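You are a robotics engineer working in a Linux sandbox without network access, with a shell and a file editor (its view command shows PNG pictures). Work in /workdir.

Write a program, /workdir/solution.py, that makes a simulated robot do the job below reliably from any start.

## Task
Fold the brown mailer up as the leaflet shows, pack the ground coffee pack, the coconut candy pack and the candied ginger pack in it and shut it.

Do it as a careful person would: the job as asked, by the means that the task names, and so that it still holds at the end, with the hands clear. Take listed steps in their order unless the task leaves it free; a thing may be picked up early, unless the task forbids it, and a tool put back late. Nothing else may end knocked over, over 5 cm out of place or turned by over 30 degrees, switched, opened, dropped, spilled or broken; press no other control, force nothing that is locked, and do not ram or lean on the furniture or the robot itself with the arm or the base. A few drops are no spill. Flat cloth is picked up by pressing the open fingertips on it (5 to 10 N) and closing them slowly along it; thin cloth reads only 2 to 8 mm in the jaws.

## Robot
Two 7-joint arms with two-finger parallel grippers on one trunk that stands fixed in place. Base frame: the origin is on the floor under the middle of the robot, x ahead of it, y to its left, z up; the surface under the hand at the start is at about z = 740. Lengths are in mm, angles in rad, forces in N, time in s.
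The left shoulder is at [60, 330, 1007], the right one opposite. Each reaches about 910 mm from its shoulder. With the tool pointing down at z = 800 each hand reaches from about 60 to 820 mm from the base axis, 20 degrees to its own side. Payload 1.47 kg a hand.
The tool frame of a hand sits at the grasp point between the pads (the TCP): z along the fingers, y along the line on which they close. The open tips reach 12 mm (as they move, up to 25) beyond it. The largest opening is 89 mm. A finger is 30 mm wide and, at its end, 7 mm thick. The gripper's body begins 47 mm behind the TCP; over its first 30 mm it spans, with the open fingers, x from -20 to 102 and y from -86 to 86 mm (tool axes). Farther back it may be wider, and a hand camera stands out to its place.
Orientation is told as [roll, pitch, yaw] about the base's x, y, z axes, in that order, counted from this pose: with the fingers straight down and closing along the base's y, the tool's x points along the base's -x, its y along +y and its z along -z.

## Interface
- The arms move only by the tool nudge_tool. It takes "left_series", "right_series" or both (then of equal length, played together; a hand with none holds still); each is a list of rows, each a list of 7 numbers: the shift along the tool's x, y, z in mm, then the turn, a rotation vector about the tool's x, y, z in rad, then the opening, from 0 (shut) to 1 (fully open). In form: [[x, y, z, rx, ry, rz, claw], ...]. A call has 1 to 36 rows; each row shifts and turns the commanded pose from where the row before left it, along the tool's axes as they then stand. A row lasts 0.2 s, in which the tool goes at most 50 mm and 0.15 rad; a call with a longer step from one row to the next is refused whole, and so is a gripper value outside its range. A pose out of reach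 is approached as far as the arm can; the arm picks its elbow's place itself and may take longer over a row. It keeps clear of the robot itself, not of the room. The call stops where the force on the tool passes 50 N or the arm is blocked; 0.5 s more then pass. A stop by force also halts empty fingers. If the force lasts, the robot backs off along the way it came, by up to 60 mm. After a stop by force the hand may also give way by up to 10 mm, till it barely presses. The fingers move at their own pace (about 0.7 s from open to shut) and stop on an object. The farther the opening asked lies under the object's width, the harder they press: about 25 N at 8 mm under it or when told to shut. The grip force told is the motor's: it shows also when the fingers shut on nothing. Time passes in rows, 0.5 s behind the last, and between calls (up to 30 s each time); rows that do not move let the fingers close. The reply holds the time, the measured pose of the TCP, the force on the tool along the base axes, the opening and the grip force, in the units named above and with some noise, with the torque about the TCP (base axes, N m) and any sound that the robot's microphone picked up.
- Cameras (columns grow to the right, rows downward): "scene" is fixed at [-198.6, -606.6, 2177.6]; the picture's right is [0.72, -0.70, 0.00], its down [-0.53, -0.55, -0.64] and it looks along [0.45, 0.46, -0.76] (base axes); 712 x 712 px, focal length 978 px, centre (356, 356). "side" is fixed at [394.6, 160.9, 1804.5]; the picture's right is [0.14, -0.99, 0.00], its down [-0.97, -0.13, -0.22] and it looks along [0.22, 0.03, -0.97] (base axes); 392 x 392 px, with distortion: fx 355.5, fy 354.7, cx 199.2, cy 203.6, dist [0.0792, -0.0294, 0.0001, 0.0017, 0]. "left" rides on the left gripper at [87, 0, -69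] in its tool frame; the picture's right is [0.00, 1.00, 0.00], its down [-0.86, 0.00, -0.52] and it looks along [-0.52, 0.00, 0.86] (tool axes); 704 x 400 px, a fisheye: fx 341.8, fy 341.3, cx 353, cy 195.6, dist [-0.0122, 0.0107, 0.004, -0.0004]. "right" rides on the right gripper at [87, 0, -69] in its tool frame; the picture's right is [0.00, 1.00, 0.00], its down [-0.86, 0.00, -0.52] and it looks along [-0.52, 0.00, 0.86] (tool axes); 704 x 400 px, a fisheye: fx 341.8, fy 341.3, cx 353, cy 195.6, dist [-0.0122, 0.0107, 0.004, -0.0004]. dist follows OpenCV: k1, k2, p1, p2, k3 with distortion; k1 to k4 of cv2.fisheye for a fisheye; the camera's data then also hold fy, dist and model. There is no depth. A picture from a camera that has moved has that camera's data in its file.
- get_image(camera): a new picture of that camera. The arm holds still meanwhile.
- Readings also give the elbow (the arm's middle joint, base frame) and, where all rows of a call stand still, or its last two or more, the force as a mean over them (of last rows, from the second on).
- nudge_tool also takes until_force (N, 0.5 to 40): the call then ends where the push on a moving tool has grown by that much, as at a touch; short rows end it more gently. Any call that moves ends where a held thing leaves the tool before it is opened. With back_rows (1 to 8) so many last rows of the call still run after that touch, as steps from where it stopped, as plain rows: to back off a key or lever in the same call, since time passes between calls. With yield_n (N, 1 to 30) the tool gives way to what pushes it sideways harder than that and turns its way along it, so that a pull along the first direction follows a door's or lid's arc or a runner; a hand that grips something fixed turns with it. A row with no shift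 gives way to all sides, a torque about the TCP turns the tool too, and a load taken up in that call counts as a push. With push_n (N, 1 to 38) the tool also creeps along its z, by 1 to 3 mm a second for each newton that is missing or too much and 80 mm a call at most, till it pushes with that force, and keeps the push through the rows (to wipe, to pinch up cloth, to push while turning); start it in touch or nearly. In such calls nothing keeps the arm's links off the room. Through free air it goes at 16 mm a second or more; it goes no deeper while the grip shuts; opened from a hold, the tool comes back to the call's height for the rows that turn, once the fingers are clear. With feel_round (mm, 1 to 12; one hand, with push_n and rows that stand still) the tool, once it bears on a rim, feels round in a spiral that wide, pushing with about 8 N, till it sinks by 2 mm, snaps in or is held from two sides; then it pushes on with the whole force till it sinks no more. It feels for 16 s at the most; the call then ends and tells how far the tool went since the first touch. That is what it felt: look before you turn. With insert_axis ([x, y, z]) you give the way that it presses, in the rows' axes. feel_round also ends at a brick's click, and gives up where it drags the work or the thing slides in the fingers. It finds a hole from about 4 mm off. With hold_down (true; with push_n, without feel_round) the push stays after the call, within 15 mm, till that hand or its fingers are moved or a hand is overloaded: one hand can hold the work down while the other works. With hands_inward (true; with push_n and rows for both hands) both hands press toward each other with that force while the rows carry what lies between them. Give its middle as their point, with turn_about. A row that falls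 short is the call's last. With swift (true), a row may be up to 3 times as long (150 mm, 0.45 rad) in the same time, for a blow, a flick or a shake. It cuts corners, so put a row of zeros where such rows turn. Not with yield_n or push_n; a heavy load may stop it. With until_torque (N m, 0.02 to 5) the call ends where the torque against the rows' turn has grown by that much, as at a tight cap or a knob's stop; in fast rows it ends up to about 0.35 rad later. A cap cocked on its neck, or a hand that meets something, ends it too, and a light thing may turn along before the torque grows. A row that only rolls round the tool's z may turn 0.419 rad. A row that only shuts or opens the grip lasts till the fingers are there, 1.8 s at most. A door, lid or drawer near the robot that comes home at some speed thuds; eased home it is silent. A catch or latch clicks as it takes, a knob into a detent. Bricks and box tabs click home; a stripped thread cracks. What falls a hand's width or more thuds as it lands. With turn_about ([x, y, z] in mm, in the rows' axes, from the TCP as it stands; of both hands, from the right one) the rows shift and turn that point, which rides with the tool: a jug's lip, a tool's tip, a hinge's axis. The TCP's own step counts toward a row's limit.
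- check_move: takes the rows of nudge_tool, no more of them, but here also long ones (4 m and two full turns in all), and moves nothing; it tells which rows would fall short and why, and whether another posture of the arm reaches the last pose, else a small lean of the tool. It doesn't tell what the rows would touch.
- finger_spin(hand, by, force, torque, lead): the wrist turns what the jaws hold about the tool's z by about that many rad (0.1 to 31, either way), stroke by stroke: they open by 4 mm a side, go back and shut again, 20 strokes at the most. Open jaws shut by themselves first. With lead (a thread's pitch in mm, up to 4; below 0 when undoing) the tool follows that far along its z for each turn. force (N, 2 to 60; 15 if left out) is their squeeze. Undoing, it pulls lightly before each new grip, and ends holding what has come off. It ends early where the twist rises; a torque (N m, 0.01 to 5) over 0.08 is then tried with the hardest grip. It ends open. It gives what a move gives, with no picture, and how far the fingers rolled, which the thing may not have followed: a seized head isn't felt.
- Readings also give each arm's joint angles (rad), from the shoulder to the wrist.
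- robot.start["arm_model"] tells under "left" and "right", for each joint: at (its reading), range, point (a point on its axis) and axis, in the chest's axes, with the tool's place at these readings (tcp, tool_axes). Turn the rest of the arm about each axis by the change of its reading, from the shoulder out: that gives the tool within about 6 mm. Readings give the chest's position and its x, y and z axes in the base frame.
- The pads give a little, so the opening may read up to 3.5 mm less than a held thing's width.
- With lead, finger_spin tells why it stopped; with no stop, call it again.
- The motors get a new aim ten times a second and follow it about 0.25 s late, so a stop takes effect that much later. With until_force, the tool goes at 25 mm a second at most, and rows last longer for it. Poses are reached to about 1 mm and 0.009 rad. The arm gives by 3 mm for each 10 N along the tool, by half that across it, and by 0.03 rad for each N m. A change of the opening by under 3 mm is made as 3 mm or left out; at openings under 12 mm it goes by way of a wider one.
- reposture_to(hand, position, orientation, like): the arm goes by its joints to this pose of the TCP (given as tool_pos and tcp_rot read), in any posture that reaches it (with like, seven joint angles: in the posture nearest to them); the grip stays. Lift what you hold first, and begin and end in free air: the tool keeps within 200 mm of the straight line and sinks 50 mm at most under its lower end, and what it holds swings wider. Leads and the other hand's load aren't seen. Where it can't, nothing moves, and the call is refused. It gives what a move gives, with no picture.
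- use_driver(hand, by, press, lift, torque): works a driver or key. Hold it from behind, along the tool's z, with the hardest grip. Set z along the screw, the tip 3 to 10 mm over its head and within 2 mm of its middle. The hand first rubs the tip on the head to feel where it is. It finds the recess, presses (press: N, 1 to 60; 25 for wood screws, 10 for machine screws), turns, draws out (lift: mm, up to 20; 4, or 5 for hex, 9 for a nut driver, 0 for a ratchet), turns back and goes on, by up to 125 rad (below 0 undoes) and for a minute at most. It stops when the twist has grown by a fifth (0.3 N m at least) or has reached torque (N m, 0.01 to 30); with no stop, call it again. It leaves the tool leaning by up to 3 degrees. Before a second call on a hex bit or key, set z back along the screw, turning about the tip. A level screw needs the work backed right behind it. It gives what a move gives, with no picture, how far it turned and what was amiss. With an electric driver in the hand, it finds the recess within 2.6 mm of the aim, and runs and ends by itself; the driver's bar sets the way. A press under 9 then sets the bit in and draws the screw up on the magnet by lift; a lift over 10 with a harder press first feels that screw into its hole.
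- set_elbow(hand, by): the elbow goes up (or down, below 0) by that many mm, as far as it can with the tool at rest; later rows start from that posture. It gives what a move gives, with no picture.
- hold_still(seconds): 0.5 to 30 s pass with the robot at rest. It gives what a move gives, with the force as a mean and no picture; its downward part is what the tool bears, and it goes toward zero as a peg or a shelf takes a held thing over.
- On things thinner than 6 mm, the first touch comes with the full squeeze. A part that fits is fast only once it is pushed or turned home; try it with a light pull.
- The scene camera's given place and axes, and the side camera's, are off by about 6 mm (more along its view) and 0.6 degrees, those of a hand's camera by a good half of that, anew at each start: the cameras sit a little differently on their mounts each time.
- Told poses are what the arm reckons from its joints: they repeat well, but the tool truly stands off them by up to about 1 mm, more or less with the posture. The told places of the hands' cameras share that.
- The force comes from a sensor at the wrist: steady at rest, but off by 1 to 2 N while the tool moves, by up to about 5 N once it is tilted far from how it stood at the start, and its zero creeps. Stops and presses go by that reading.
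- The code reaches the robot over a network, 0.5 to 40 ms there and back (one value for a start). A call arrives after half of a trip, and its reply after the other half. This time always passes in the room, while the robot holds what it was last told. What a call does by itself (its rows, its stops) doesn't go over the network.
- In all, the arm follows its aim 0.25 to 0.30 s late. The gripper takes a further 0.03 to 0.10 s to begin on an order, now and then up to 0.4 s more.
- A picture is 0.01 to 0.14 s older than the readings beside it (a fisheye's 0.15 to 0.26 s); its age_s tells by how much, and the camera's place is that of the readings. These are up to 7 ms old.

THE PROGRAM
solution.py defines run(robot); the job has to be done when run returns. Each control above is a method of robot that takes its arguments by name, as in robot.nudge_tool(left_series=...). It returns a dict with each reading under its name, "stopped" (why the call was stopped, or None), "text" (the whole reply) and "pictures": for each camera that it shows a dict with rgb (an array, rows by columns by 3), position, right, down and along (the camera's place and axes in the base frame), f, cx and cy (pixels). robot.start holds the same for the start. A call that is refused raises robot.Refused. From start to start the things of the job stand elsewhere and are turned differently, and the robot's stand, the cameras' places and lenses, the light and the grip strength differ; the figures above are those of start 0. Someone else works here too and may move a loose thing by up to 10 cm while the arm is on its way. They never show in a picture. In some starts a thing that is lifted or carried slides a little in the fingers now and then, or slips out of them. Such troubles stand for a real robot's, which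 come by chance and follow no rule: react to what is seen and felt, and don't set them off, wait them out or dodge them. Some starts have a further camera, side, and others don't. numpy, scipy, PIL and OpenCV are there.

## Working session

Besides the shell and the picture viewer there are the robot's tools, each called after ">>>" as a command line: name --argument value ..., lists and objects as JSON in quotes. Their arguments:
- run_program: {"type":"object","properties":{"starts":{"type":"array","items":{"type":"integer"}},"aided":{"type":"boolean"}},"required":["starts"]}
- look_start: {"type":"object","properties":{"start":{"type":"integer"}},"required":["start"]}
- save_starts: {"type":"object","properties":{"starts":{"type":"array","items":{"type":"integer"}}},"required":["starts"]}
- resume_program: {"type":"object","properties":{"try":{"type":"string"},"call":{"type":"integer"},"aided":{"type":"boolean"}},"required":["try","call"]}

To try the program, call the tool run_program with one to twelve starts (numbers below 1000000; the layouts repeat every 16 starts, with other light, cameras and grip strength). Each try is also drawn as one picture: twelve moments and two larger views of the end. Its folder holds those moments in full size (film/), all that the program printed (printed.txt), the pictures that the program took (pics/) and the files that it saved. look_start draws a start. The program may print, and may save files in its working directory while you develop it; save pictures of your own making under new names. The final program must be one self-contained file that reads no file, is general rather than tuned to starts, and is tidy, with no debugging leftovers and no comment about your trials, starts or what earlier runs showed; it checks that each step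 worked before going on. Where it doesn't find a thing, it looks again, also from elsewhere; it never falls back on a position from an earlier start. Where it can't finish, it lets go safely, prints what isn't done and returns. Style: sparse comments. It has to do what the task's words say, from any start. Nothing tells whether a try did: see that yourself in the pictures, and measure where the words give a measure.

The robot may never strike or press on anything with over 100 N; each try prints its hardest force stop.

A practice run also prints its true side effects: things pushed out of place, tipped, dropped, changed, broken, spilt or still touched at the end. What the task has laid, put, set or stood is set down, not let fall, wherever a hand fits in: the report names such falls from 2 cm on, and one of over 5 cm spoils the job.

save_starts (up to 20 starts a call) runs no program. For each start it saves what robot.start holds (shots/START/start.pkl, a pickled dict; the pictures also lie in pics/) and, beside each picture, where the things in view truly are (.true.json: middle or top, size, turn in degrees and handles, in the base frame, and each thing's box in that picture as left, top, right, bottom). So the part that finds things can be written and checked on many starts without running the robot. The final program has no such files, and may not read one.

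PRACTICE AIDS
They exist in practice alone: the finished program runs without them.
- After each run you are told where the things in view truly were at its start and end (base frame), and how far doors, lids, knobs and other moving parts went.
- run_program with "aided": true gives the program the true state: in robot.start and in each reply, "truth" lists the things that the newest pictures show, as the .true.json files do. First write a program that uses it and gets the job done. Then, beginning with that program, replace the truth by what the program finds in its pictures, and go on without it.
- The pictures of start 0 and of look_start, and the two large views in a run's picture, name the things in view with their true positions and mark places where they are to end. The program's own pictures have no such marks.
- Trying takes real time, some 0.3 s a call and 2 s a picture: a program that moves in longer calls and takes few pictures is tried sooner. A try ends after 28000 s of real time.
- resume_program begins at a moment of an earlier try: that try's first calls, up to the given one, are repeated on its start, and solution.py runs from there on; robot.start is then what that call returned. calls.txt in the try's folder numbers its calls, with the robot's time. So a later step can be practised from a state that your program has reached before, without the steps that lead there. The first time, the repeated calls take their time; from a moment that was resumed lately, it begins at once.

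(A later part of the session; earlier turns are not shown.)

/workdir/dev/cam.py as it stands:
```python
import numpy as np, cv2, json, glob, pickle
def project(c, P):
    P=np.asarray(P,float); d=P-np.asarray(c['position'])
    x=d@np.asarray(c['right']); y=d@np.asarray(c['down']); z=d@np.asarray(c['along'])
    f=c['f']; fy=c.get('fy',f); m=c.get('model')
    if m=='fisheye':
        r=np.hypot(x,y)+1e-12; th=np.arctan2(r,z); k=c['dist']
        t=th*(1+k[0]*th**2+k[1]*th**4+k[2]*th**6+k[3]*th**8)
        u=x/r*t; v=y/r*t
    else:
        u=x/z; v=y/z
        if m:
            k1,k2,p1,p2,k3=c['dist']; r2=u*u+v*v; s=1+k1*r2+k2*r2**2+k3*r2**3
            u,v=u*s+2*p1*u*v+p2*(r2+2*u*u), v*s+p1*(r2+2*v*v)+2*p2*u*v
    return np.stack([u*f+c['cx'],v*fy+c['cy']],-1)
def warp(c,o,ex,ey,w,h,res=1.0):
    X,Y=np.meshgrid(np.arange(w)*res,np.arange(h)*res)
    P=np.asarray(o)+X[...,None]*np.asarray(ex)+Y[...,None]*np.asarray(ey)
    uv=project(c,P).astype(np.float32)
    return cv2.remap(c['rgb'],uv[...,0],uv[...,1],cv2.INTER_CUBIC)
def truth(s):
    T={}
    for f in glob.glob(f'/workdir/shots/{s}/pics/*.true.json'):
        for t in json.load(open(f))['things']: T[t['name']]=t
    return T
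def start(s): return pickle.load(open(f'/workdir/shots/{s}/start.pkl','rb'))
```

```bash
cd /workdir; cat dev/sh.py; cat dev/sub.py; cat /tmp/s.py; cat dev/p1.py
```

```text
import sys,re
f,a,b=sys.argv[1:4]; on=False
for l in open(f'/workdir/runs/{f}/log.txt'):
    if '=====' in l and on and re.search(b,l): break
    if '=====' in l and re.search(a,l): on=True
    if not on or 'hardest press' in l and 'click' not in l: continue
    if len(sys.argv)>4 and not re.search(sys.argv[4],l): continue
    l=re.sub(r' (l|r)(f|b)e=(8[89]|9[01])\b','',l.rstrip()); l=re.sub(r'share (\S+) \[.*?\] \S+',r's\1',l)
    l=re.sub(r'(-?\d+)\.\d*',lambda m:str(round(float(m.group(0)))) if not l[m.start()-1]=='s' else m.group(0),l); l=re.sub(r'\s+',' ',l).replace('[ ','[').replace(' ]',']').replace('-0 ','0 ')
    print(l[:210])
def sub(p,*pairs):
    p='/workdir/src/'+p; s=open(p).read()
    for a,b in pairs:
        assert s.count(a)==1,(p,a,s.count(a))
        s=s.replace(a,b)
    open(p,'w').write(s)
import sys; sys.path.insert(0,'/workdir/dev')
from vv import *
for f in ('c_arms','d_poses'): exec(open(f'/workdir/src/{f}.py').read())
E=[430,240,430,480,430,430,531,430,430,385,480,385,380,430,385,430]
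for s in range(16):
  m=truth(s)['brown mailer']
  for et,er in ((.68,.5),(1,.85)):
    box=Thing('mailer',*m['centre'][:2],m['yaw']); edge=E[s]; txt=''; far=0; low=999
    for i in range(16):
        turn, shift = wrap(-90 - box.yaw), vec(edge + 108, 0, TABLE) - box.at(55 * Y)
        if abs(turn) < 5 and abs(box.origin[0] - edge - 53) < 9 and abs(shift[1]) < 45: break
        shift[1] -= np.clip(shift[1], -25, 25)
        try: hand,st,en,goal=stroke(box,shift,turn,edge)
        except Trouble: txt+=' FAIL'; break
        tw=np.degrees(Rotation.from_matrix(en[1]@st[1].T).as_rotvec()[2]); site=box.axes.T@(st[0]-box.origin); site[2]=0
        for k in np.linspace(.2,1,5):
            b=box.moved(0,0,k*er*tw); b=b.moved(*(box.at(site)+k*et*(en[0]-st[0])-b.at(site))[:2],0)
            far=max(far,b.rims()[0][:,0].max()-edge); low=min(low,b.at(55*Y)[0]-edge)
        box=b; txt+=f' {hand[0]}({site[0]:.0f},{site[1]:.0f},y{swing_and_yaw(hand,st[1])[1]:.0f}{-SIDE[hand]*tw:+.0f})'
    print(s,i,f'far{far:.0f} com{low:.0f}',txt)
np.set_printoptions(precision=2,suppress=True,linewidth=200)
def run(robot):
    a=Arms(robot); hand='right'
    def ok(*poses):
        r=robot.check_move(right_series=a._rows(hand,list(poses)))
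        return r['text']
    def lowest(x,R,y=-35):
        def pose(z): return vec(x,y,z)-R[:,2]*reach(0),R,0
        lo,hi=660,800
        for _ in range(6):
            m=(lo+hi)/2; t=ok(pose(900),pose(800),pose(m))
            if 'body' in t or 'short' in t: lo=m
            else: hi=m
        return round(hi-740)
    B=rot(Z,-90)
    def reset(h,p,yaw):
        az=np.arctan2(330+SIDE[h]*p[1],p[0]-60); R=yawed(h,yaw)
        like=[az,0,0,2,0,1.2,az+np.radians(yaw)-np.pi]
        t=a.last['t']
        r=a.note(robot.reposture_to(hand=h,position=list(map(float,p)),orientation=list(map(float,Rotation.from_matrix(R@DOWN).as_euler('xyz'))),like=list(map(float,like))))
        a.aim[h]=(p,R,a.aim[h][2]); print(h,'reset',round(r['t']-t,1),r[h+'_joint angles'],r[h+'_tool_pos'],r[h+'_elbow'],r['stopped'])
    for h in SIDE: reset(h,vec(400,-SIDE[h]*200,1000),0)
    for h in SIDE: reset(h,vec(400,-SIDE[h]*200,1000),0)
    a.go(hand,(vec(300,-100,950),DOWN,0)); print(a.last['right_joint angles'])
    print(ok((vec(100,-35,700),DOWN,0)))
    if robot.start['right_joint angles'][0]>0:
        for name,R in (('vertical',leaning()),('front20',leaning(0,20)),('front30',leaning(0,30)),('side30',leaning(30,0)),('camX front30',leaning(0,30,X))):
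            print(name,[(x,lowest(x,B@R)) for x in (120,170,180,190,200,210)])
    for h in SIDE:
        a.go(h,(vec(450,-SIDE[h]*250,900),yawed(h,150),0),(vec(450,-SIDE[h]*250,900),yawed(h,290),0),(vec(400,-SIDE[h]*200,1000),yawed(h,150),0),(None,DOWN,0)); print(h,a.last[h+'_joint angles'],a.last[h+'_elbow'])
        r=a.note(robot.set_elbow(hand=h,by=200)); print(h,'elbow',r[h+'_joint angles'],r[h+'_elbow'],r['t'])
        reset(h,vec(400,-SIDE[h]*200,1000),0)
```

View /workdir/start0/pics/000_scene.png

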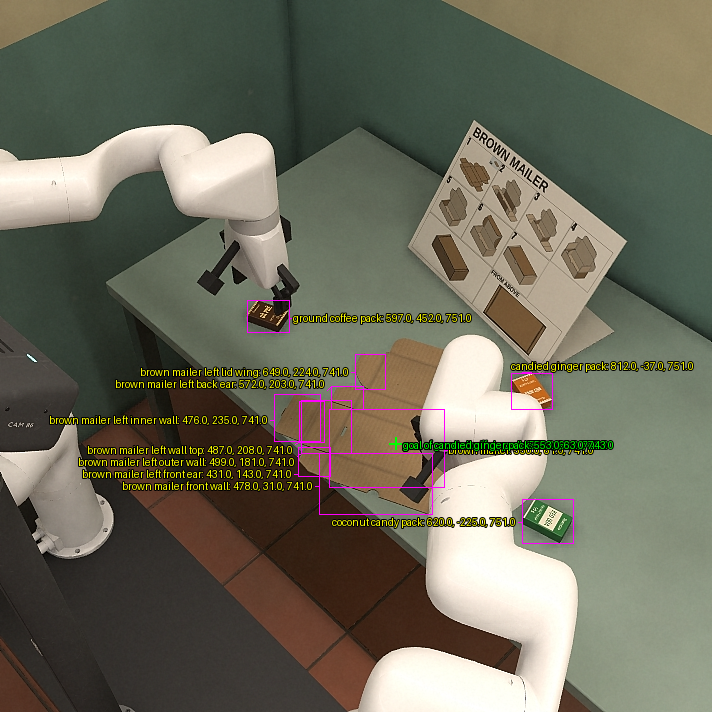

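```bash
cd /workdir; for s in 0 9; do echo "--- $s"; grep -E "=====|click|  truth|TROUBLE" runs/048_start$s/log.txt | cut -c1-230 | sed -n '8,60p'; done; ls runs | tail -20; ls runs/048_start0 | head -20
```

```text
--- 0
[153] ===== fold the front wall t=208 edge 431 clicks 0
[185] ===== fold the back wall t=263 edge 431 clicks 0
[214] ===== fold the left ears t=328 edge 431 clicks 0
[245] ===== fold the right ears t=386 edge 431 clicks 0
[279] ===== fold the left side t=447 edge 431 clicks 0
[336]   note: ['heard: click']
[353]   truth [456.  18.] -78.0 f=91 b=88 lfe=89 lbe=89 lo=90 lt=89 li=90 rfe=89 rbe=86 [('cof', -395, 228, 11, -82), ('coc', 439, -46, 11, -90), ('gin', -383, 127, 11, 57)]
[353] ===== fold the right side t=527 edge 431 clicks 1
[408]   note: ['heard: click']
[427]   truth [453.  -1.] -102.3 f=90 b=89 lfe=89 lbe=89 lo=90 lt=88 li=91 rfe=89 rbe=89 ro=90 rt=94 ri=85 [('cof', -473, 44, 11, -58), ('coc', 401, 137, 11, -66), ('gin', -421, -42, 11, 81)]
[427] ===== set the mailer straight t=606 edge 431 clicks 2
[444] ===== put the coffee pack in t=622 edge 431 clicks 2
[470]   truth [504.    4.3] -90.6 f=90 b=89 lfe=89 lbe=89 lo=90 lt=87 li=92 rfe=89 rbe=89 ro=90 rt=94 ri=85 [('cof', -57, 4, 14, 1), ('coc', 426, 2, 11, -77), ('gin', -415, -7, 11, 70)]
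[470] ===== put the coconut pack in t=655 edge 431 clicks 2
[496]   truth [503.7   1. ] -90.2 f=90 b=89 lfe=89 lbe=89 lo=90 lt=87 li=92 rfe=89 rbe=89 ro=90 rt=94 ri=85 [('cof', -58, 4, 14, 0), ('coc', 56, 3, 14, -1), ('gin', -418, -4, 11, 69)]
[496] ===== put the ginger pack in t=686 edge 431 clicks 2
[522]   truth [504.    0.7] -90.5 f=90 b=89 lfe=89 lbe=89 lo=90 lt=87 li=92 rfe=89 rbe=89 ro=90 rt=94 ri=85 [('cof', -59, 4, 14, -1), ('coc', 57, 3, 14, 0), ('gin', 0, 4, 14, 0)]
[522] ===== fold the left wing t=716 edge 431 clicks 2
[546] ===== fold the right wing t=753 edge 431 clicks 2
[572] ===== crease the tuck flap t=792 edge 431 clicks 2
[606] ===== shut the lid t=850 edge 431 clicks 2
[666]   truth [494.   2.] -92.2 f=90 b=91 l=77 t=100 lfe=89 lbe=89 lw=102 lo=90 lt=85 li=94 rfe=89 rbe=89 rw=102 ro=90 rt=93 ri=86 [('cof', -59, 4, 14, -1), ('coc', 57, 2, 14, -1), ('gin', -1, 3, 14, -1)]
--- 9
[399] ===== set up the cameras t=495 edge 379 clicks 0
[415] ===== crease the back wall t=509 edge 379 clicks 0
[469] ===== fold the front wall t=600 edge 379 clicks 0
[502] ===== fold the back wall t=656 edge 379 clicks 0
[530] ===== fold the left ears t=720 edge 379 clicks 0
[561] ===== fold the right ears t=780 edge 379 clicks 0
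[594] ===== fold the left side t=840 edge 379 clicks 0
[650]   note: ['heard: click']
[668]   truth [405.  20.] -78.0 f=91 b=88 lfe=89 lbe=89 lo=90 lt=90 li=89 rfe=88 rbe=87 [('cof', -262, 201, 11, -87), ('coc', 438, -48, 11, -71), ('gin', 407, 169, 11, 22)]
[668] ===== fold the right side t=918 edge 379 clicks 1
[694] TROUBLE something is in the way ['roll_side:984', 'feel:476']
[697]   truth [405.6  -1. ] -101.5 f=91 b=88 lfe=90 lbe=89 lo=90 lt=91 li=90 rfe=88 rbe=87 [('cof', -341, 74, 11, -64), ('coc', 400, 125, 11, -48), ('gin', 285, 312, 11, 45)]
[726] TROUBLE something is in the way ['roll_side:984', 'feel:476']
[729]   truth [404.8  -1.2] -101.8 f=90 b=89 lfe=90 lbe=90 lo=90 lt=90 li=91 rfe=88 rbe=87 [('cof', -342, 73, 11, -63), ('coc', 399, 128, 11, -47), ('gin', 283, 314, 11, 46)]
[786]   note: ['heard: click']
[804]   truth [401.7   0. ] -102.0 f=90 b=89 lfe=89 lbe=89 lo=90 lt=88 li=91 rfe=89 rbe=89 ro=90 rt=94 ri=85 [('cof', -342, 75, 11, -63), ('coc', 399, 133, 11, -47), ('gin', 282, 319, 11, 46)]
[804] ===== set the mailer straight t=1056 edge 379 clicks 2
[822] ===== put the coffee pack in t=1073 edge 379 clicks 2
[848]   truth [452.3   3.3] -90.9 f=90 b=89 lfe=89 lbe=89 lo=90 lt=87 li=92 rfe=89 rbe=89 ro=90 rt=94 ri=85 [('cof', -56, 4, 14, 0), ('coc', 422, 2, 11, -58), ('gin', 343, 207, 11, 35)]
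[848] ===== put the coconut pack in t=1106 edge 379 clicks 2
[874]   truth [452.  -2.] -90.6 f=90 b=90 lfe=89 lbe=89 lo=90 lt=87 li=92 rfe=89 rbe=89 ro=90 rt=94 ri=85 [('cof', -57, 4, 13, 0), ('coc', 57, 4, 13, 0), ('gin', 338, 206, 10, 35)]
[874] ===== put the ginger pack in t=1135 edge 379 clicks 2
[900]   truth [452.  -2.] -90.6 f=90 b=90 lfe=89 lbe=89 lo=90 lt=87 li=92 rfe=89 rbe=89 ro=90 rt=94 ri=85 [('cof', -57, 4, 13, 0), ('coc', 56, 4, 13, 0), ('gin', 1, 5, 13, 0)]
[900] ===== fold the left wing t=1170 edge 379 clicks 2
[924] ===== fold the right wing t=1206 edge 379 clicks 2
[957] ===== crease the tuck flap t=1250 edge 379 clicks 2
[969] TROUBLE something is in the way ['crease_tuck:1022', 'feel:476']
[972]   truth [452.4   7. ] -90.2 f=90 b=89 lfe=90 lbe=90 lw=99 lo=90 lt=87 li=94 rfe=89 rbe=89 rw=102 ro=90 rt=93 ri=86 [('cof', -57, 4, 14, 0), ('coc', 56, 4, 14, 0), ('gin', 1, 5, 14, -1)]
[1015] ===== shut the lid t=1347 edge 379 clicks 2
[1072]   truth [450.   9.] -90.6 f=89 b=91 l=91 t=88 lfe=89 lbe=90 lw=99 lo=90 lt=95 li=84 rfe=89 rbe=89 rw=102 ro=90 rt=93 ri=86 [('cof', -57, 4, 13, 0), ('coc', 56, 5, 13, 0), ('gin', 1, 6, 13, 0)]
039_start7
040_start7
041_start7
042_start7
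043_start7
044_start7
045_start7
046_start7
047_start6
047_start7
048_start0
048_start1
048_start2
048_start3
048_start5
048_start6
048_start8
048_start9
049_start1
049_start3
calls.txt
film
film.png
log.txt
look001.pkl
look002.pkl
look003.pkl
look004.pkl
look005.pkl
look006.pkl
look007.pkl
look008.pkl
look009.pkl
look010.pkl
look011.pkl
look012.pkl
look013.pkl
look014.pkl
look015.pkl
look016.pkl
```

```bash
cd /workdir; for d in runs/048_start*; do echo "--- $d"; grep -E "TROUBLE" $d/log.txt | cut -c1-200; tail -1 $d/log.txt | cut -c1-200; done; cat dev/vv.py
```

```text
--- runs/048_start0
[666]   truth [494.   2.] -92.2 f=90 b=91 l=77 t=100 lfe=89 lbe=89 lw=102 lo=90 lt=85 li=94 rfe=89 rbe=89 rw=102 ro=90 rt=93 ri=86 [('cof', -59, 4, 14, -1), ('coc', 57, 2, 14, -1), ('gin', -1, 3, 14, 
--- runs/048_start1
[113] TROUBLE right hand out of reach, approached as far as the arm can: row 9 (row 9: the arm would meet the robot's body; short by 5.0 mm and 0.0 rad) ['start_back:927', 'reach_under_front:907', 'go
[144] TROUBLE right hand out of reach, approached as far as the arm can: row 9 (row 9: the arm would meet the robot's body; short by 5.0 mm and 0.0 rad) ['start_back:927', 'reach_under_front:907', 'go
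[175] TROUBLE right hand out of reach, approached as far as the arm can: row 9 (row 9: the arm would meet the robot's body; short by 5.0 mm and 0.0 rad) ['start_back:927', 'reach_under_front:907', 'go
[178]   truth [284.7  -2.7] -87.9  [('cof', -331, 149, 11, -3), ('coc', 417, 0, 11, -52), ('gin', 421, 99, 11, 53)]
--- runs/048_start2
[71] TROUBLE the coconut pack slipped ['park:825']
[168] TROUBLE right hand out of reach, approached as far as the arm can: row 4 (row 4: the arm would meet the robot's body; short by 20.0 mm and 0.052 rad) ['start_back:927', 'reach_under_front:907', 
[200] TROUBLE right hand out of reach, approached as far as the arm can: row 4 (row 4: the arm would meet the robot's body; short by 21.0 mm and 0.052 rad) ['start_back:927', 'reach_under_front:907', 
[232] TROUBLE right hand out of reach, approached as far as the arm can: row 4 (row 4: the arm would meet the robot's body; short by 23.0 mm and 0.052 rad) ['start_back:927', 'reach_under_front:907', 
[238]   note: ["right hand out of reach, approached as far as the arm can: row 1 (row 1: the arm would meet the robot's body; short by 19.0 mm and 0.0 rad)"]
--- runs/048_start3
[51] TROUBLE right hand out of reach, approached as far as the arm can: row 1 (row 1: joint 7 at its end (1 is at the shoulder); short by 13.0 mm and 0.122 rad) ['park:814', 'take:788', 'go:471', 'mov
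[71] TROUBLE right hand out of reach, approached as far as the arm can: row 1 (row 1: joint 7 at its end (1 is at the shoulder); short by 18.0 mm and 0.122 rad) ['park:814', 'take:788', 'go:471', 'mov
[91] TROUBLE right hand out of reach, approached as far as the arm can: row 1 (row 1: joint 7 at its end (1 is at the shoulder); short by 18.0 mm and 0.122 rad) ['park:814', 'take:788', 'go:471', 'mov
[94]   truth [578.6 -24.9] -100.3  [('cof', -430, -114, 11, 14), ('coc', 395, 36, 11, 0), ('gin', 352, 248, 11, 43)]
--- runs/048_start5
[331] TROUBLE the blank could not be brought to the edge ['slide_to_edge:874']
[681] TROUBLE left hand out of reach, approached as far as the arm can: row 2 (row 2: joint 1, 5 at its end (1 is at the shoulder); short by 30.0 mm and 0.122 rad) ['fold_ears:964', 'go:471', 'moved:1
[707] TROUBLE left hand out of reach, approached as far as the arm can: row 25 (row 25: joint 1 at its end (1 is at the shoulder); short by 4.0 mm and 0.035 rad) ['fold_ears:962', 'go:471', 'moved:116
[740] TROUBLE left hand out of reach, approached as far as the arm can: row 2 (row 2: joint 1, 5 at its end (1 is at the shoulder); short by 28.0 mm and 0.122 rad) ['fold_ears:964', 'go:471', 'moved:1
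[743]   truth [482.5  21.4] -83.7 f=90 b=71 lbe=90 [('cof', -433, 65, 11, -6), ('coc', 439, -33, 11, -26), ('gin', -422, 165, 11, 11)]
--- runs/048_start6
[314] TROUBLE the blank could not be brought to the edge ['slide_to_edge:874']
[595] TROUBLE the blank could not be brought to the edge ['slide_to_edge:874']
[1319] TROUBLE right hand out of reach, approached as far as the arm can: row 6 (row 6: joint 1 at its end (1 is at the shoulder); short by 12.0 mm and 0.0 rad) ['crease_tuck:1021', 'go:471', 'moved:1
[1353] TROUBLE right hand out of reach, approached as far as the arm can: row 6 (row 6: joint 1 at its end (1 is at the shoulder); short by 9.0 mm and 0.0 rad) ['crease_tuck:1021', 'go:471', 'moved:11
[1378] TROUBLE right hand out of reach, approached as far as the arm can: row 6 (row 6: joint 1 at its end (1 is at the shoulder); short by 6.0 mm and 0.0 rad) ['crease_tuck:1021', 'go:471', 'moved:11
[1384]   note: ['right hand out of reach, approached as far as the arm can: row 1 (row 1: joint 1 at its end (1 is at the shoulder); short by 16.0 mm and 0.0 rad)']
--- runs/048_start8
[323] TROUBLE stopped in row 6 (left hand): the arm was blocked (forearm on something outside); the commanded pose is now the measured one ['roll_side:983', 'go:471', 'moved:1168', 'move:462']
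[361] TROUBLE stopped in row 6 (left hand): the arm was blocked (forearm on something outside); the commanded pose is now the measured one ['roll_side:983', 'go:471', 'moved:1168', 'move:462']
[508] TROUBLE the right top stands at 70 degrees only ['roll_side:999', 'expect:766']
[572] TROUBLE nothing bears under the fingers ['roll_side:997', 'press:500']
[637] TROUBLE nothing bears under the fingers ['roll_side:997', 'press:500']
[648]   note: ['hardest press of base, trunk or arm so far: 52 N']
--- runs/048_start9
[287] TROUBLE the blank could not be brought to the edge ['slide_to_edge:874']
[694] TROUBLE something is in the way ['roll_side:984', 'feel:476']
[726] TROUBLE something is in the way ['roll_side:984', 'feel:476']
[969] TROUBLE something is in the way ['crease_tuck:1022', 'feel:476']
[1072]   truth [450.   9.] -90.6 f=89 b=91 l=91 t=88 lfe=89 lbe=90 lw=99 lo=90 lt=95 li=84 rfe=89 rbe=89 rw=102 ro=90 rt=93 ri=86 [('cof', -57, 4, 13, 0), ('coc', 56, 5, 13, 0), ('gin', 1, 6, 13, 0)]
import json, glob, time, sys, pickle
from cam import start, truth
for f in ('a_geo','b_see'): exec(open(f'/workdir/src/{f}.py').read())
np.set_printoptions(precision=2,suppress=True,linewidth=220)
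NAMES={'coffee pack':'ground coffee pack','coconut pack':'coconut candy pack','ginger pack':'candied ginger pack','mailer':'brown mailer'}
def load(f):
    c=json.load(open(f[:-4]+'.json')); c={k:np.array(v) if isinstance(v,list) else v for k,v in c.items()}
    c['rgb']=cv2.imread(f)[...,::-1].copy(); return c
def draw(view,box,span=4,im=None):
    if im is None: im=view.picture['rgb'][...,::-1].copy()
    P,T=box.rims()
    out=np.cross(P-view.eye,T); out/=np.linalg.norm(out,axis=1)[:,None]
    sil=np.flatnonzero(box.covers(view.eye,P-.5*out)!=box.covers(view.eye,P+.5*out))
    idx,pl,_=view.outline(box,span); m=np.sum((P[idx]-view.eye)@view.axes*pl,1); good=set(idx[abs(m)<2.5])
    for i in sil:
        v,u=view.pixels(P[i]); 
        if abs(u)<2000 and abs(v)<2000: cv2.circle(im,(int(u*16),int(v*16)),20,(0,255,0) if i in good else (255,0,255),-1,cv2.LINE_AA,4)
    return im
def grid(ims,cols,f='/tmp/m.png',sc=1):
    ims=[cv2.resize(i,None,fx=sc,fy=sc,interpolation=cv2.INTER_AREA) for i in ims]
    while len(ims)%cols: ims.append(ims[0]*0)
    cv2.imwrite(f,np.vstack([np.hstack(ims[i:i+cols]) for i in range(0,len(ims),cols)]))
def look(run,n,mounts=None):
    L=pickle.load(open(glob.glob(f'/workdir/runs/{run}*/look{n:03d}.pkl')[0] if isinstance(n,int) else n,'rb'))
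    m=mounts or L['mounts']
    L['V']=[View(h,{**p,'rgb':cv2.imdecode(p['rgb'],1)},L['tones'][h],m[h]) for h,p in L['views']]
    L['prior']=Thing(*L['prior']); L['true']=L['true'] and Thing(*L['true']); return L
def err(a,b): return np.r_[a.origin[:2]-b.origin[:2],wrap(a.yaw-b.yaw)]
```

```bash
cd /workdir; ls runs/048_start0/film | tail -5; ls runs/048_start0 | grep -v look | grep -v state; tail -8 runs/048_start0/log.txt | cut -c1-260; cat runs/048_start0/printed.txt | tail; python3 dev/sh.py 048_start8 "right side" "xxx" | sed -n '1,60p'
```

```text
07_786s.png
08_834s.png
09_879s.png
10_894s.png
11_908s.png
calls.txt
film
film.png
log.txt
pics
printed.txt
solution.py
[643] shut:1045 t=886 l:[-96.3 -10.9  59.2] F[ 0.3  0.7 18.6] w0.0 r:[ 20.6 -17.4  72.5] F[0.8 1.6 5.7] w53.3 | [499.0, 2.0, 741.0] -91.0 0 f=90 l=54 t=117 lfe=89 lbe=90 lw=102 lo=90 lt=85 li=94 rw=102 rt=93
[646] shut:1047 t=887 l:[-96.3 -11.5  59.4] F[ 0.1 -0.1 18.7] w0.0 r:[ 20.9 -31.8  69. ] F[-0.1  4.3  3.2] w50.0 | [495.0, 1.0, 741.0] -93.0 0 f=90 l=67 t=104 lfe=89 lbe=90 lw=102 lo=90 lt=85 li=94 rw=102 rt=93
[647]   stop: stopped in row 1 (right hand): the held thing left the tool; the commanded pose is now the
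[653] shut:1050 t=894 r:[ 20.6 -29.1  64.8] F[ 1.8 -0.8 16. ] w53.3 | [496.0, 2.0, 741.0] -92.0 0 f=90 b=91 l=74 t=106 lw=103 lt=85 rfe=89 rw=102 ro=90 rt=93 ri=86
[654]   stop: stopped in row 5 (right hand): the held thing left the tool; the commanded pose is now the
[657] shut:1051 t=897 r:[ 20.1 -35.6  66.1] F[0.2 0.6 0.7] w49.0 | [494.0, 2.0, 741.0] -92.0 0 f=90 b=91 l=77 t=100 lw=102 lt=85 rfe=89 rw=102 ro=90 rt=93 ri=86
[663] look56 mailer x2 share 0.94 [494.7   2.1] -92.3 f=90 b=93 l=90 t=90 lfe=90 lbe=90 lw=90 lo=88 lt=90 li=90 rfe=90 rbe=90 rw=90 ro=88 rt=90 ri=90 ERR [0.7 0.1] -0.1 TRUE lfe=89 lw=102 lo=90 lt=85 li=94 rfe=89 rbe=89 rw=102 ro=90 rt=93 ri=86 tilt 0
[666]   truth [494.   2.] -92.2 f=90 b=91 l=77 t=100 lfe=89 lbe=89 lw=102 lo=90 lt=85 li=94 rfe=89 rbe=89 rw=102 ro=90 rt=93 ri=86 [('cof', -59, 4, 14, -1), ('coc', 57, 2, 14, -1), ('gin', -1, 3, 14, -1)]
The mailer is packed and shut.
[448] ===== fold the right side t=619 edge 431 clicks 1
[450] pinch:887 t=623 l:[-100 -16 34] F[0 1 1] w28
[462] look38 mailer x1 s0.86 f=90 b=88 lo=89 lt=90 li=90 ERR [0 0] 1 TRUE f=91 b=88 lw=7 lo=90 lt=94 li=86 tilt 0
[465] carry:899 t=636 l:[-80 20 33] F[-1 0 4] w10 | [457, 0, 742] -102 0 f=91 b=88 lw=7 lo=90 lt=94 li=86
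[468] look39 mailer x1 s0.73 f=90 b=89 lw=3 lo=90 lt=90 li=90 ERR [1 0] 0 TRUE f=91 b=88 lw=7 lo=90 lt=94 li=86 tilt 0
[470] roll_side:984 t=641 l:[-101 -17 33] F[-1 -1 4] w10 r:[240 -35 -30] F[0 0 0] w0
[473] roll_side:985 t=649 l:[-101 -17 34] F[-2 1 4] w10 r:[110 -2 97] F[1 0 0] w0 | [457, 0, 742] -103 0 lw=7 lo=90 lt=94 li=86 ro=86 rt=6 ri=6
[477] roll_side:986 t=658 l:[-101 -17 33] F[-2 0 3] w10 r:[77 -3 57] F[0 0 2] w0 | [457, 0, 741] -103 0 lo=90 lt=94 li=86 ro=90 rt=89 ri=7
[480] roll_side:987 t=662 l:[-101 -17 33] F[-1 0 4] w10 r:[90 -2 64] F[-1 0 1] w60 | [457, 0, 742] -103 0 lo=90 lt=94 li=86 ro=83 rt=89 ri=8
[483] roll_side:989 t=665 l:[-100 -17 33] F[1 -1 4] w10 r:[91 -2 30] F[-2 1 1] w36 | [456, -1, 742] -103 0 lo=90 lt=95 li=86 ro=87 rt=88 ri=51
[486] roll_side:990 t=667 l:[-102 -17 33] F[-3 0 5] w10 r:[93 -2 24] F[0 -1 13] w22 | [457, 1, 742] -102 0 lo=90 lt=94 li=86 ro=89 rt=98 ri=61
[489] roll_side:991 t=668 l:[-98 -18 33] F[2 0 3] w10 r:[97 -2 25] F[-4 1 4] w22 | [456, -3, 742] -102 0 lo=90 lt=95 li=86 ro=90 rt=90 ri=71
[492] roll_side:992 t=670 l:[-98 -18 33] F[2 1 2] w10 r:[99 -2 26] F[3 -1 20] w26 | [456, -2, 741] -102 0 lo=90 lt=95 li=86 rfe=96 rbe=95 ro=91 rt=87 ri=74
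[499] press:496 t=679 l:[-101 -17 33] F[-1 0 2] w10 r:[99 0 64] F[0 0 0] w0
[508] look40 mailer x1 s0.73 f=90 b=90 lo=89 lt=90 li=90 ro=90 rt=90 ri=90 ERR [2 0] 1 TRUE f=91 b=89 lw=7 lo=90 lt=94 li=86 ro=90 rt=70 ri=108 tilt 0
[508] TROUBLE the right top stands at 70 degrees only ['roll_side:999', 'expect:766']
[511] truth [456 0] -103 f=91 b=89 lw=7 lo=90 lt=94 li=86 ro=90 rt=70 ri=108 [('cof', -420, -46, 11, 54), ('coc', 437, 145, 11, 88), ('gin', 437, 291, 11, 60)]
[523] look41 mailer x2 s0.85 f=90 b=89 lo=88 lt=90 li=90 ro=88 rt=90 ri=90 ERR [1 0] 0 TRUE lw=7 lo=90 lt=93 ro=90 rt=70 ri=107 tilt 0
[525] pinch:887 t=703 l:[-100 -14 34] F[0 1 1] w28
[530] look42 mailer x1 s0.73 f=90 b=90 lo=89 lt=90 li=90 ro=89 rt=90 ri=90 ERR [1 0] 1 TRUE f=90 b=89 lw=7 lo=90 lt=93 li=87 tilt 0
[533] carry:899 t=708 l:[-102 -14 34] F[0 -1 6] w10 | [455, 0, 742] -103 0 f=90 b=89 lw=7 lo=90 lt=93 li=87
[536] look43 mailer x1 s0.73 f=90 b=90 lo=89 lt=90 li=90 ro=90 rt=90 ri=90 ERR [1 0] 1 TRUE f=90 b=89 lw=7 lo=90 lt=93 li=87 tilt 0 USED TRUTH
[538] roll_side:984 t=713 l:[-100 -14 34] F[-1 -1 5] w10 r:[239 -35 -30] F[-1 0 0] w0
[541] roll_side:985 t=721 l:[-101 -14 34] F[0 1 4] w10 r:[110 -2 96] F[0 0 0] w0 | [455, 0, 742] -103 0 lw=7 lo=90 lt=93 li=87 ro=52 rt=53 ri=62
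[545] roll_side:986 t=730 l:[-101 -14 33] F[0 1 4] w10 r:[78 -3 57] F[0 0 0] w0 | [455, 1, 742] -103 0 lo=90 lt=93 li=87 rbe=86 ro=48 rt=53 ri=62
[548] roll_side:987 t=734 l:[-100 -14 33] F[0 0 4] w10 r:[90 -3 63] F[-1 0 1] w60 | [455, 0, 742] -102 0 lw=7 lo=90 lt=93 li=87 rbe=86 ro=16 ri=60
[551] roll_side:989 t=737 l:[-100 -14 33] F[1 2 2] w10 r:[90 -3 31] F[-2 0 2] w38 | [456, 0, 742] -102 0 lo=90 lt=94 li=87 rbe=86 rt=61 ri=86
[554] roll_side:990 t=738 l:[-100 -14 33] F[2 1 2] w10 r:[94 -3 18] F[-2 -1 2] w18 | [455, 0, 742] -102 0 lw=7 lo=90 lt=94 li=87 rfe=94 rbe=93 rt=68 ri=94
[557] roll_side:991 t=740 l:[-102 -14 33] F[-3 1 4] w10 r:[100 -3 23] F[2 -1 2] w4 | [456, 1, 744] -103 1 lw=7 lo=90 lt=94 li=87 ro=-4 rt=65 ri=96
[560] roll_side:992 t=742 l:[-102 -14 33] F[-4 0 6] w10 r:[101 -3 21] F[2 -2 9] w9 | [455, 2, 743] -103 1 lw=7 lo=90 lt=94 li=87 ro=-4 rt=52 ri=107
[568] press:496 t=752 l:[-100 -14 33] F[0 0 6] w10 r:[98 0 64] F[0 0 0] w0
[572] TROUBLE nothing bears under the fingers ['roll_side:997', 'press:500']
[575] truth [455 0] -103 f=90 b=89 lw=7 lo=90 lt=94 li=86 rbe=86 ro=10 rt=54 ri=64 [('cof', -421, -45, 11, 54), ('coc', 437, 146, 11, 88), ('gin', 437, 292, 11, 60)]
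[587] look44 mailer x2 s0.74 f=90 b=90 lw=3 lo=89 lt=90 li=90 ro=94 rt=90 ri=90 ERR [1 0] 0 TRUE lw=7 lo=90 lt=93 rfe=87 rbe=86 ro=10 rt=54 ri=64 tilt 0
[589] pinch:887 t=774 l:[-100 -15 34] F[-1 0 1] w28
[595] look45 mailer x1 s0.68 f=90 b=90 lw=3 lo=91 lt=90 li=90 ro=92 rt=90 ri=90 ERR [1 2] 0 TRUE f=91 b=89 lw=7 lo=90 lt=93 li=88 tilt 0
[598] carry:899 t=780 l:[-97 -14 34] F[-2 0 6] w10 | [456, -2, 742] -102 0 f=91 b=89 lw=7 lo=90 lt=93 li=88
[601] look46 mailer x1 s0.69 f=90 b=90 lw=3 lo=91 lt=90 li=90 ro=91 rt=90 ri=90 ERR [1 2] 0 TRUE f=91 b=89 lw=7 lo=90 lt=93 li=88 tilt 0
[603] roll_side:984 t=785 l:[-98 -14 34] F[-1 1 6] w10 r:[241 -35 -30] F[0 0 0] w0
[606] roll_side:985 t=793 l:[-98 -14 34] F[0 0 4] w10 r:[110 -2 96] F[-1 0 0] w0 | [455, -2, 742] -102 0 f=91 lw=7 lo=90 lt=93 li=87 rfe=87 rbe=86 ri=64
[610] roll_side:986 t=802 l:[-98 -14 33] F[-1 0 6] w10 r:[77 -2 56] F[-1 0 0] w0 | [455, -2, 742] -102 0 lw=7 lo=90 lt=93 li=87 rfe=87 rbe=86 ro=11 ri=64
[613] roll_side:987 t=806 l:[-98 -14 33] F[-1 0 6] w10 r:[90 -3 62] F[0 0 0] w60 | [455, -2, 742] -102 0 lw=7 lo=90 lt=93 li=87 rfe=87 rbe=86 ro=11 ri=64
[616] roll_side:989 t=809 l:[-98 -14 33] F[1 1 5] w10 r:[90 -3 31] F[-2 0 2] w38 | [455, -2, 742] -102 0 lo=90 lt=93 li=87 rfe=87 rbe=86 rt=64 ri=83
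[619] roll_side:990 t=811 l:[-97 -14 33] F[0 0 5] w10 r:[95 -3 19] F[-2 0 1] w18 | [455, -2, 742] -102 0 lw=7 lo=90 lt=94 li=87 rfe=94 rbe=93 rt=71 ri=91
[622] roll_side:991 t=812 l:[-100 -15 33] F[-4 1 4] w10 r:[101 -3 23] F[3 0 2] w4 | [455, 0, 744] -102 2 lw=7 lo=90 lt=94 li=87 ro=-5 rt=69 ri=94
[625] roll_side:992 t=814 l:[-100 -15 33] F[-4 3 4] w10 r:[103 -3 21] F[3 -1 8] w9 | [455, 0, 743] -102 1 lw=7 lo=90 lt=94 li=87 ro=-4 rt=53 ri=106
[633] press:496 t=825 l:[-98 -15 33] F[-1 -1 6] w10 r:[98 0 64] F[0 0 0] w0
[637] TROUBLE nothing bears under the fingers ['roll_side:997', 'press:500']
[640] truth [455 -2] -102 f=91 b=89 lw=7 lo=90 lt=94 li=87 rbe=86 ro=9 rt=54 ri=66 [('cof', -423, -40, 11, 53), ('coc', 437, 141, 11, 87), ('gin', 438, 286, 11, 59)]
```

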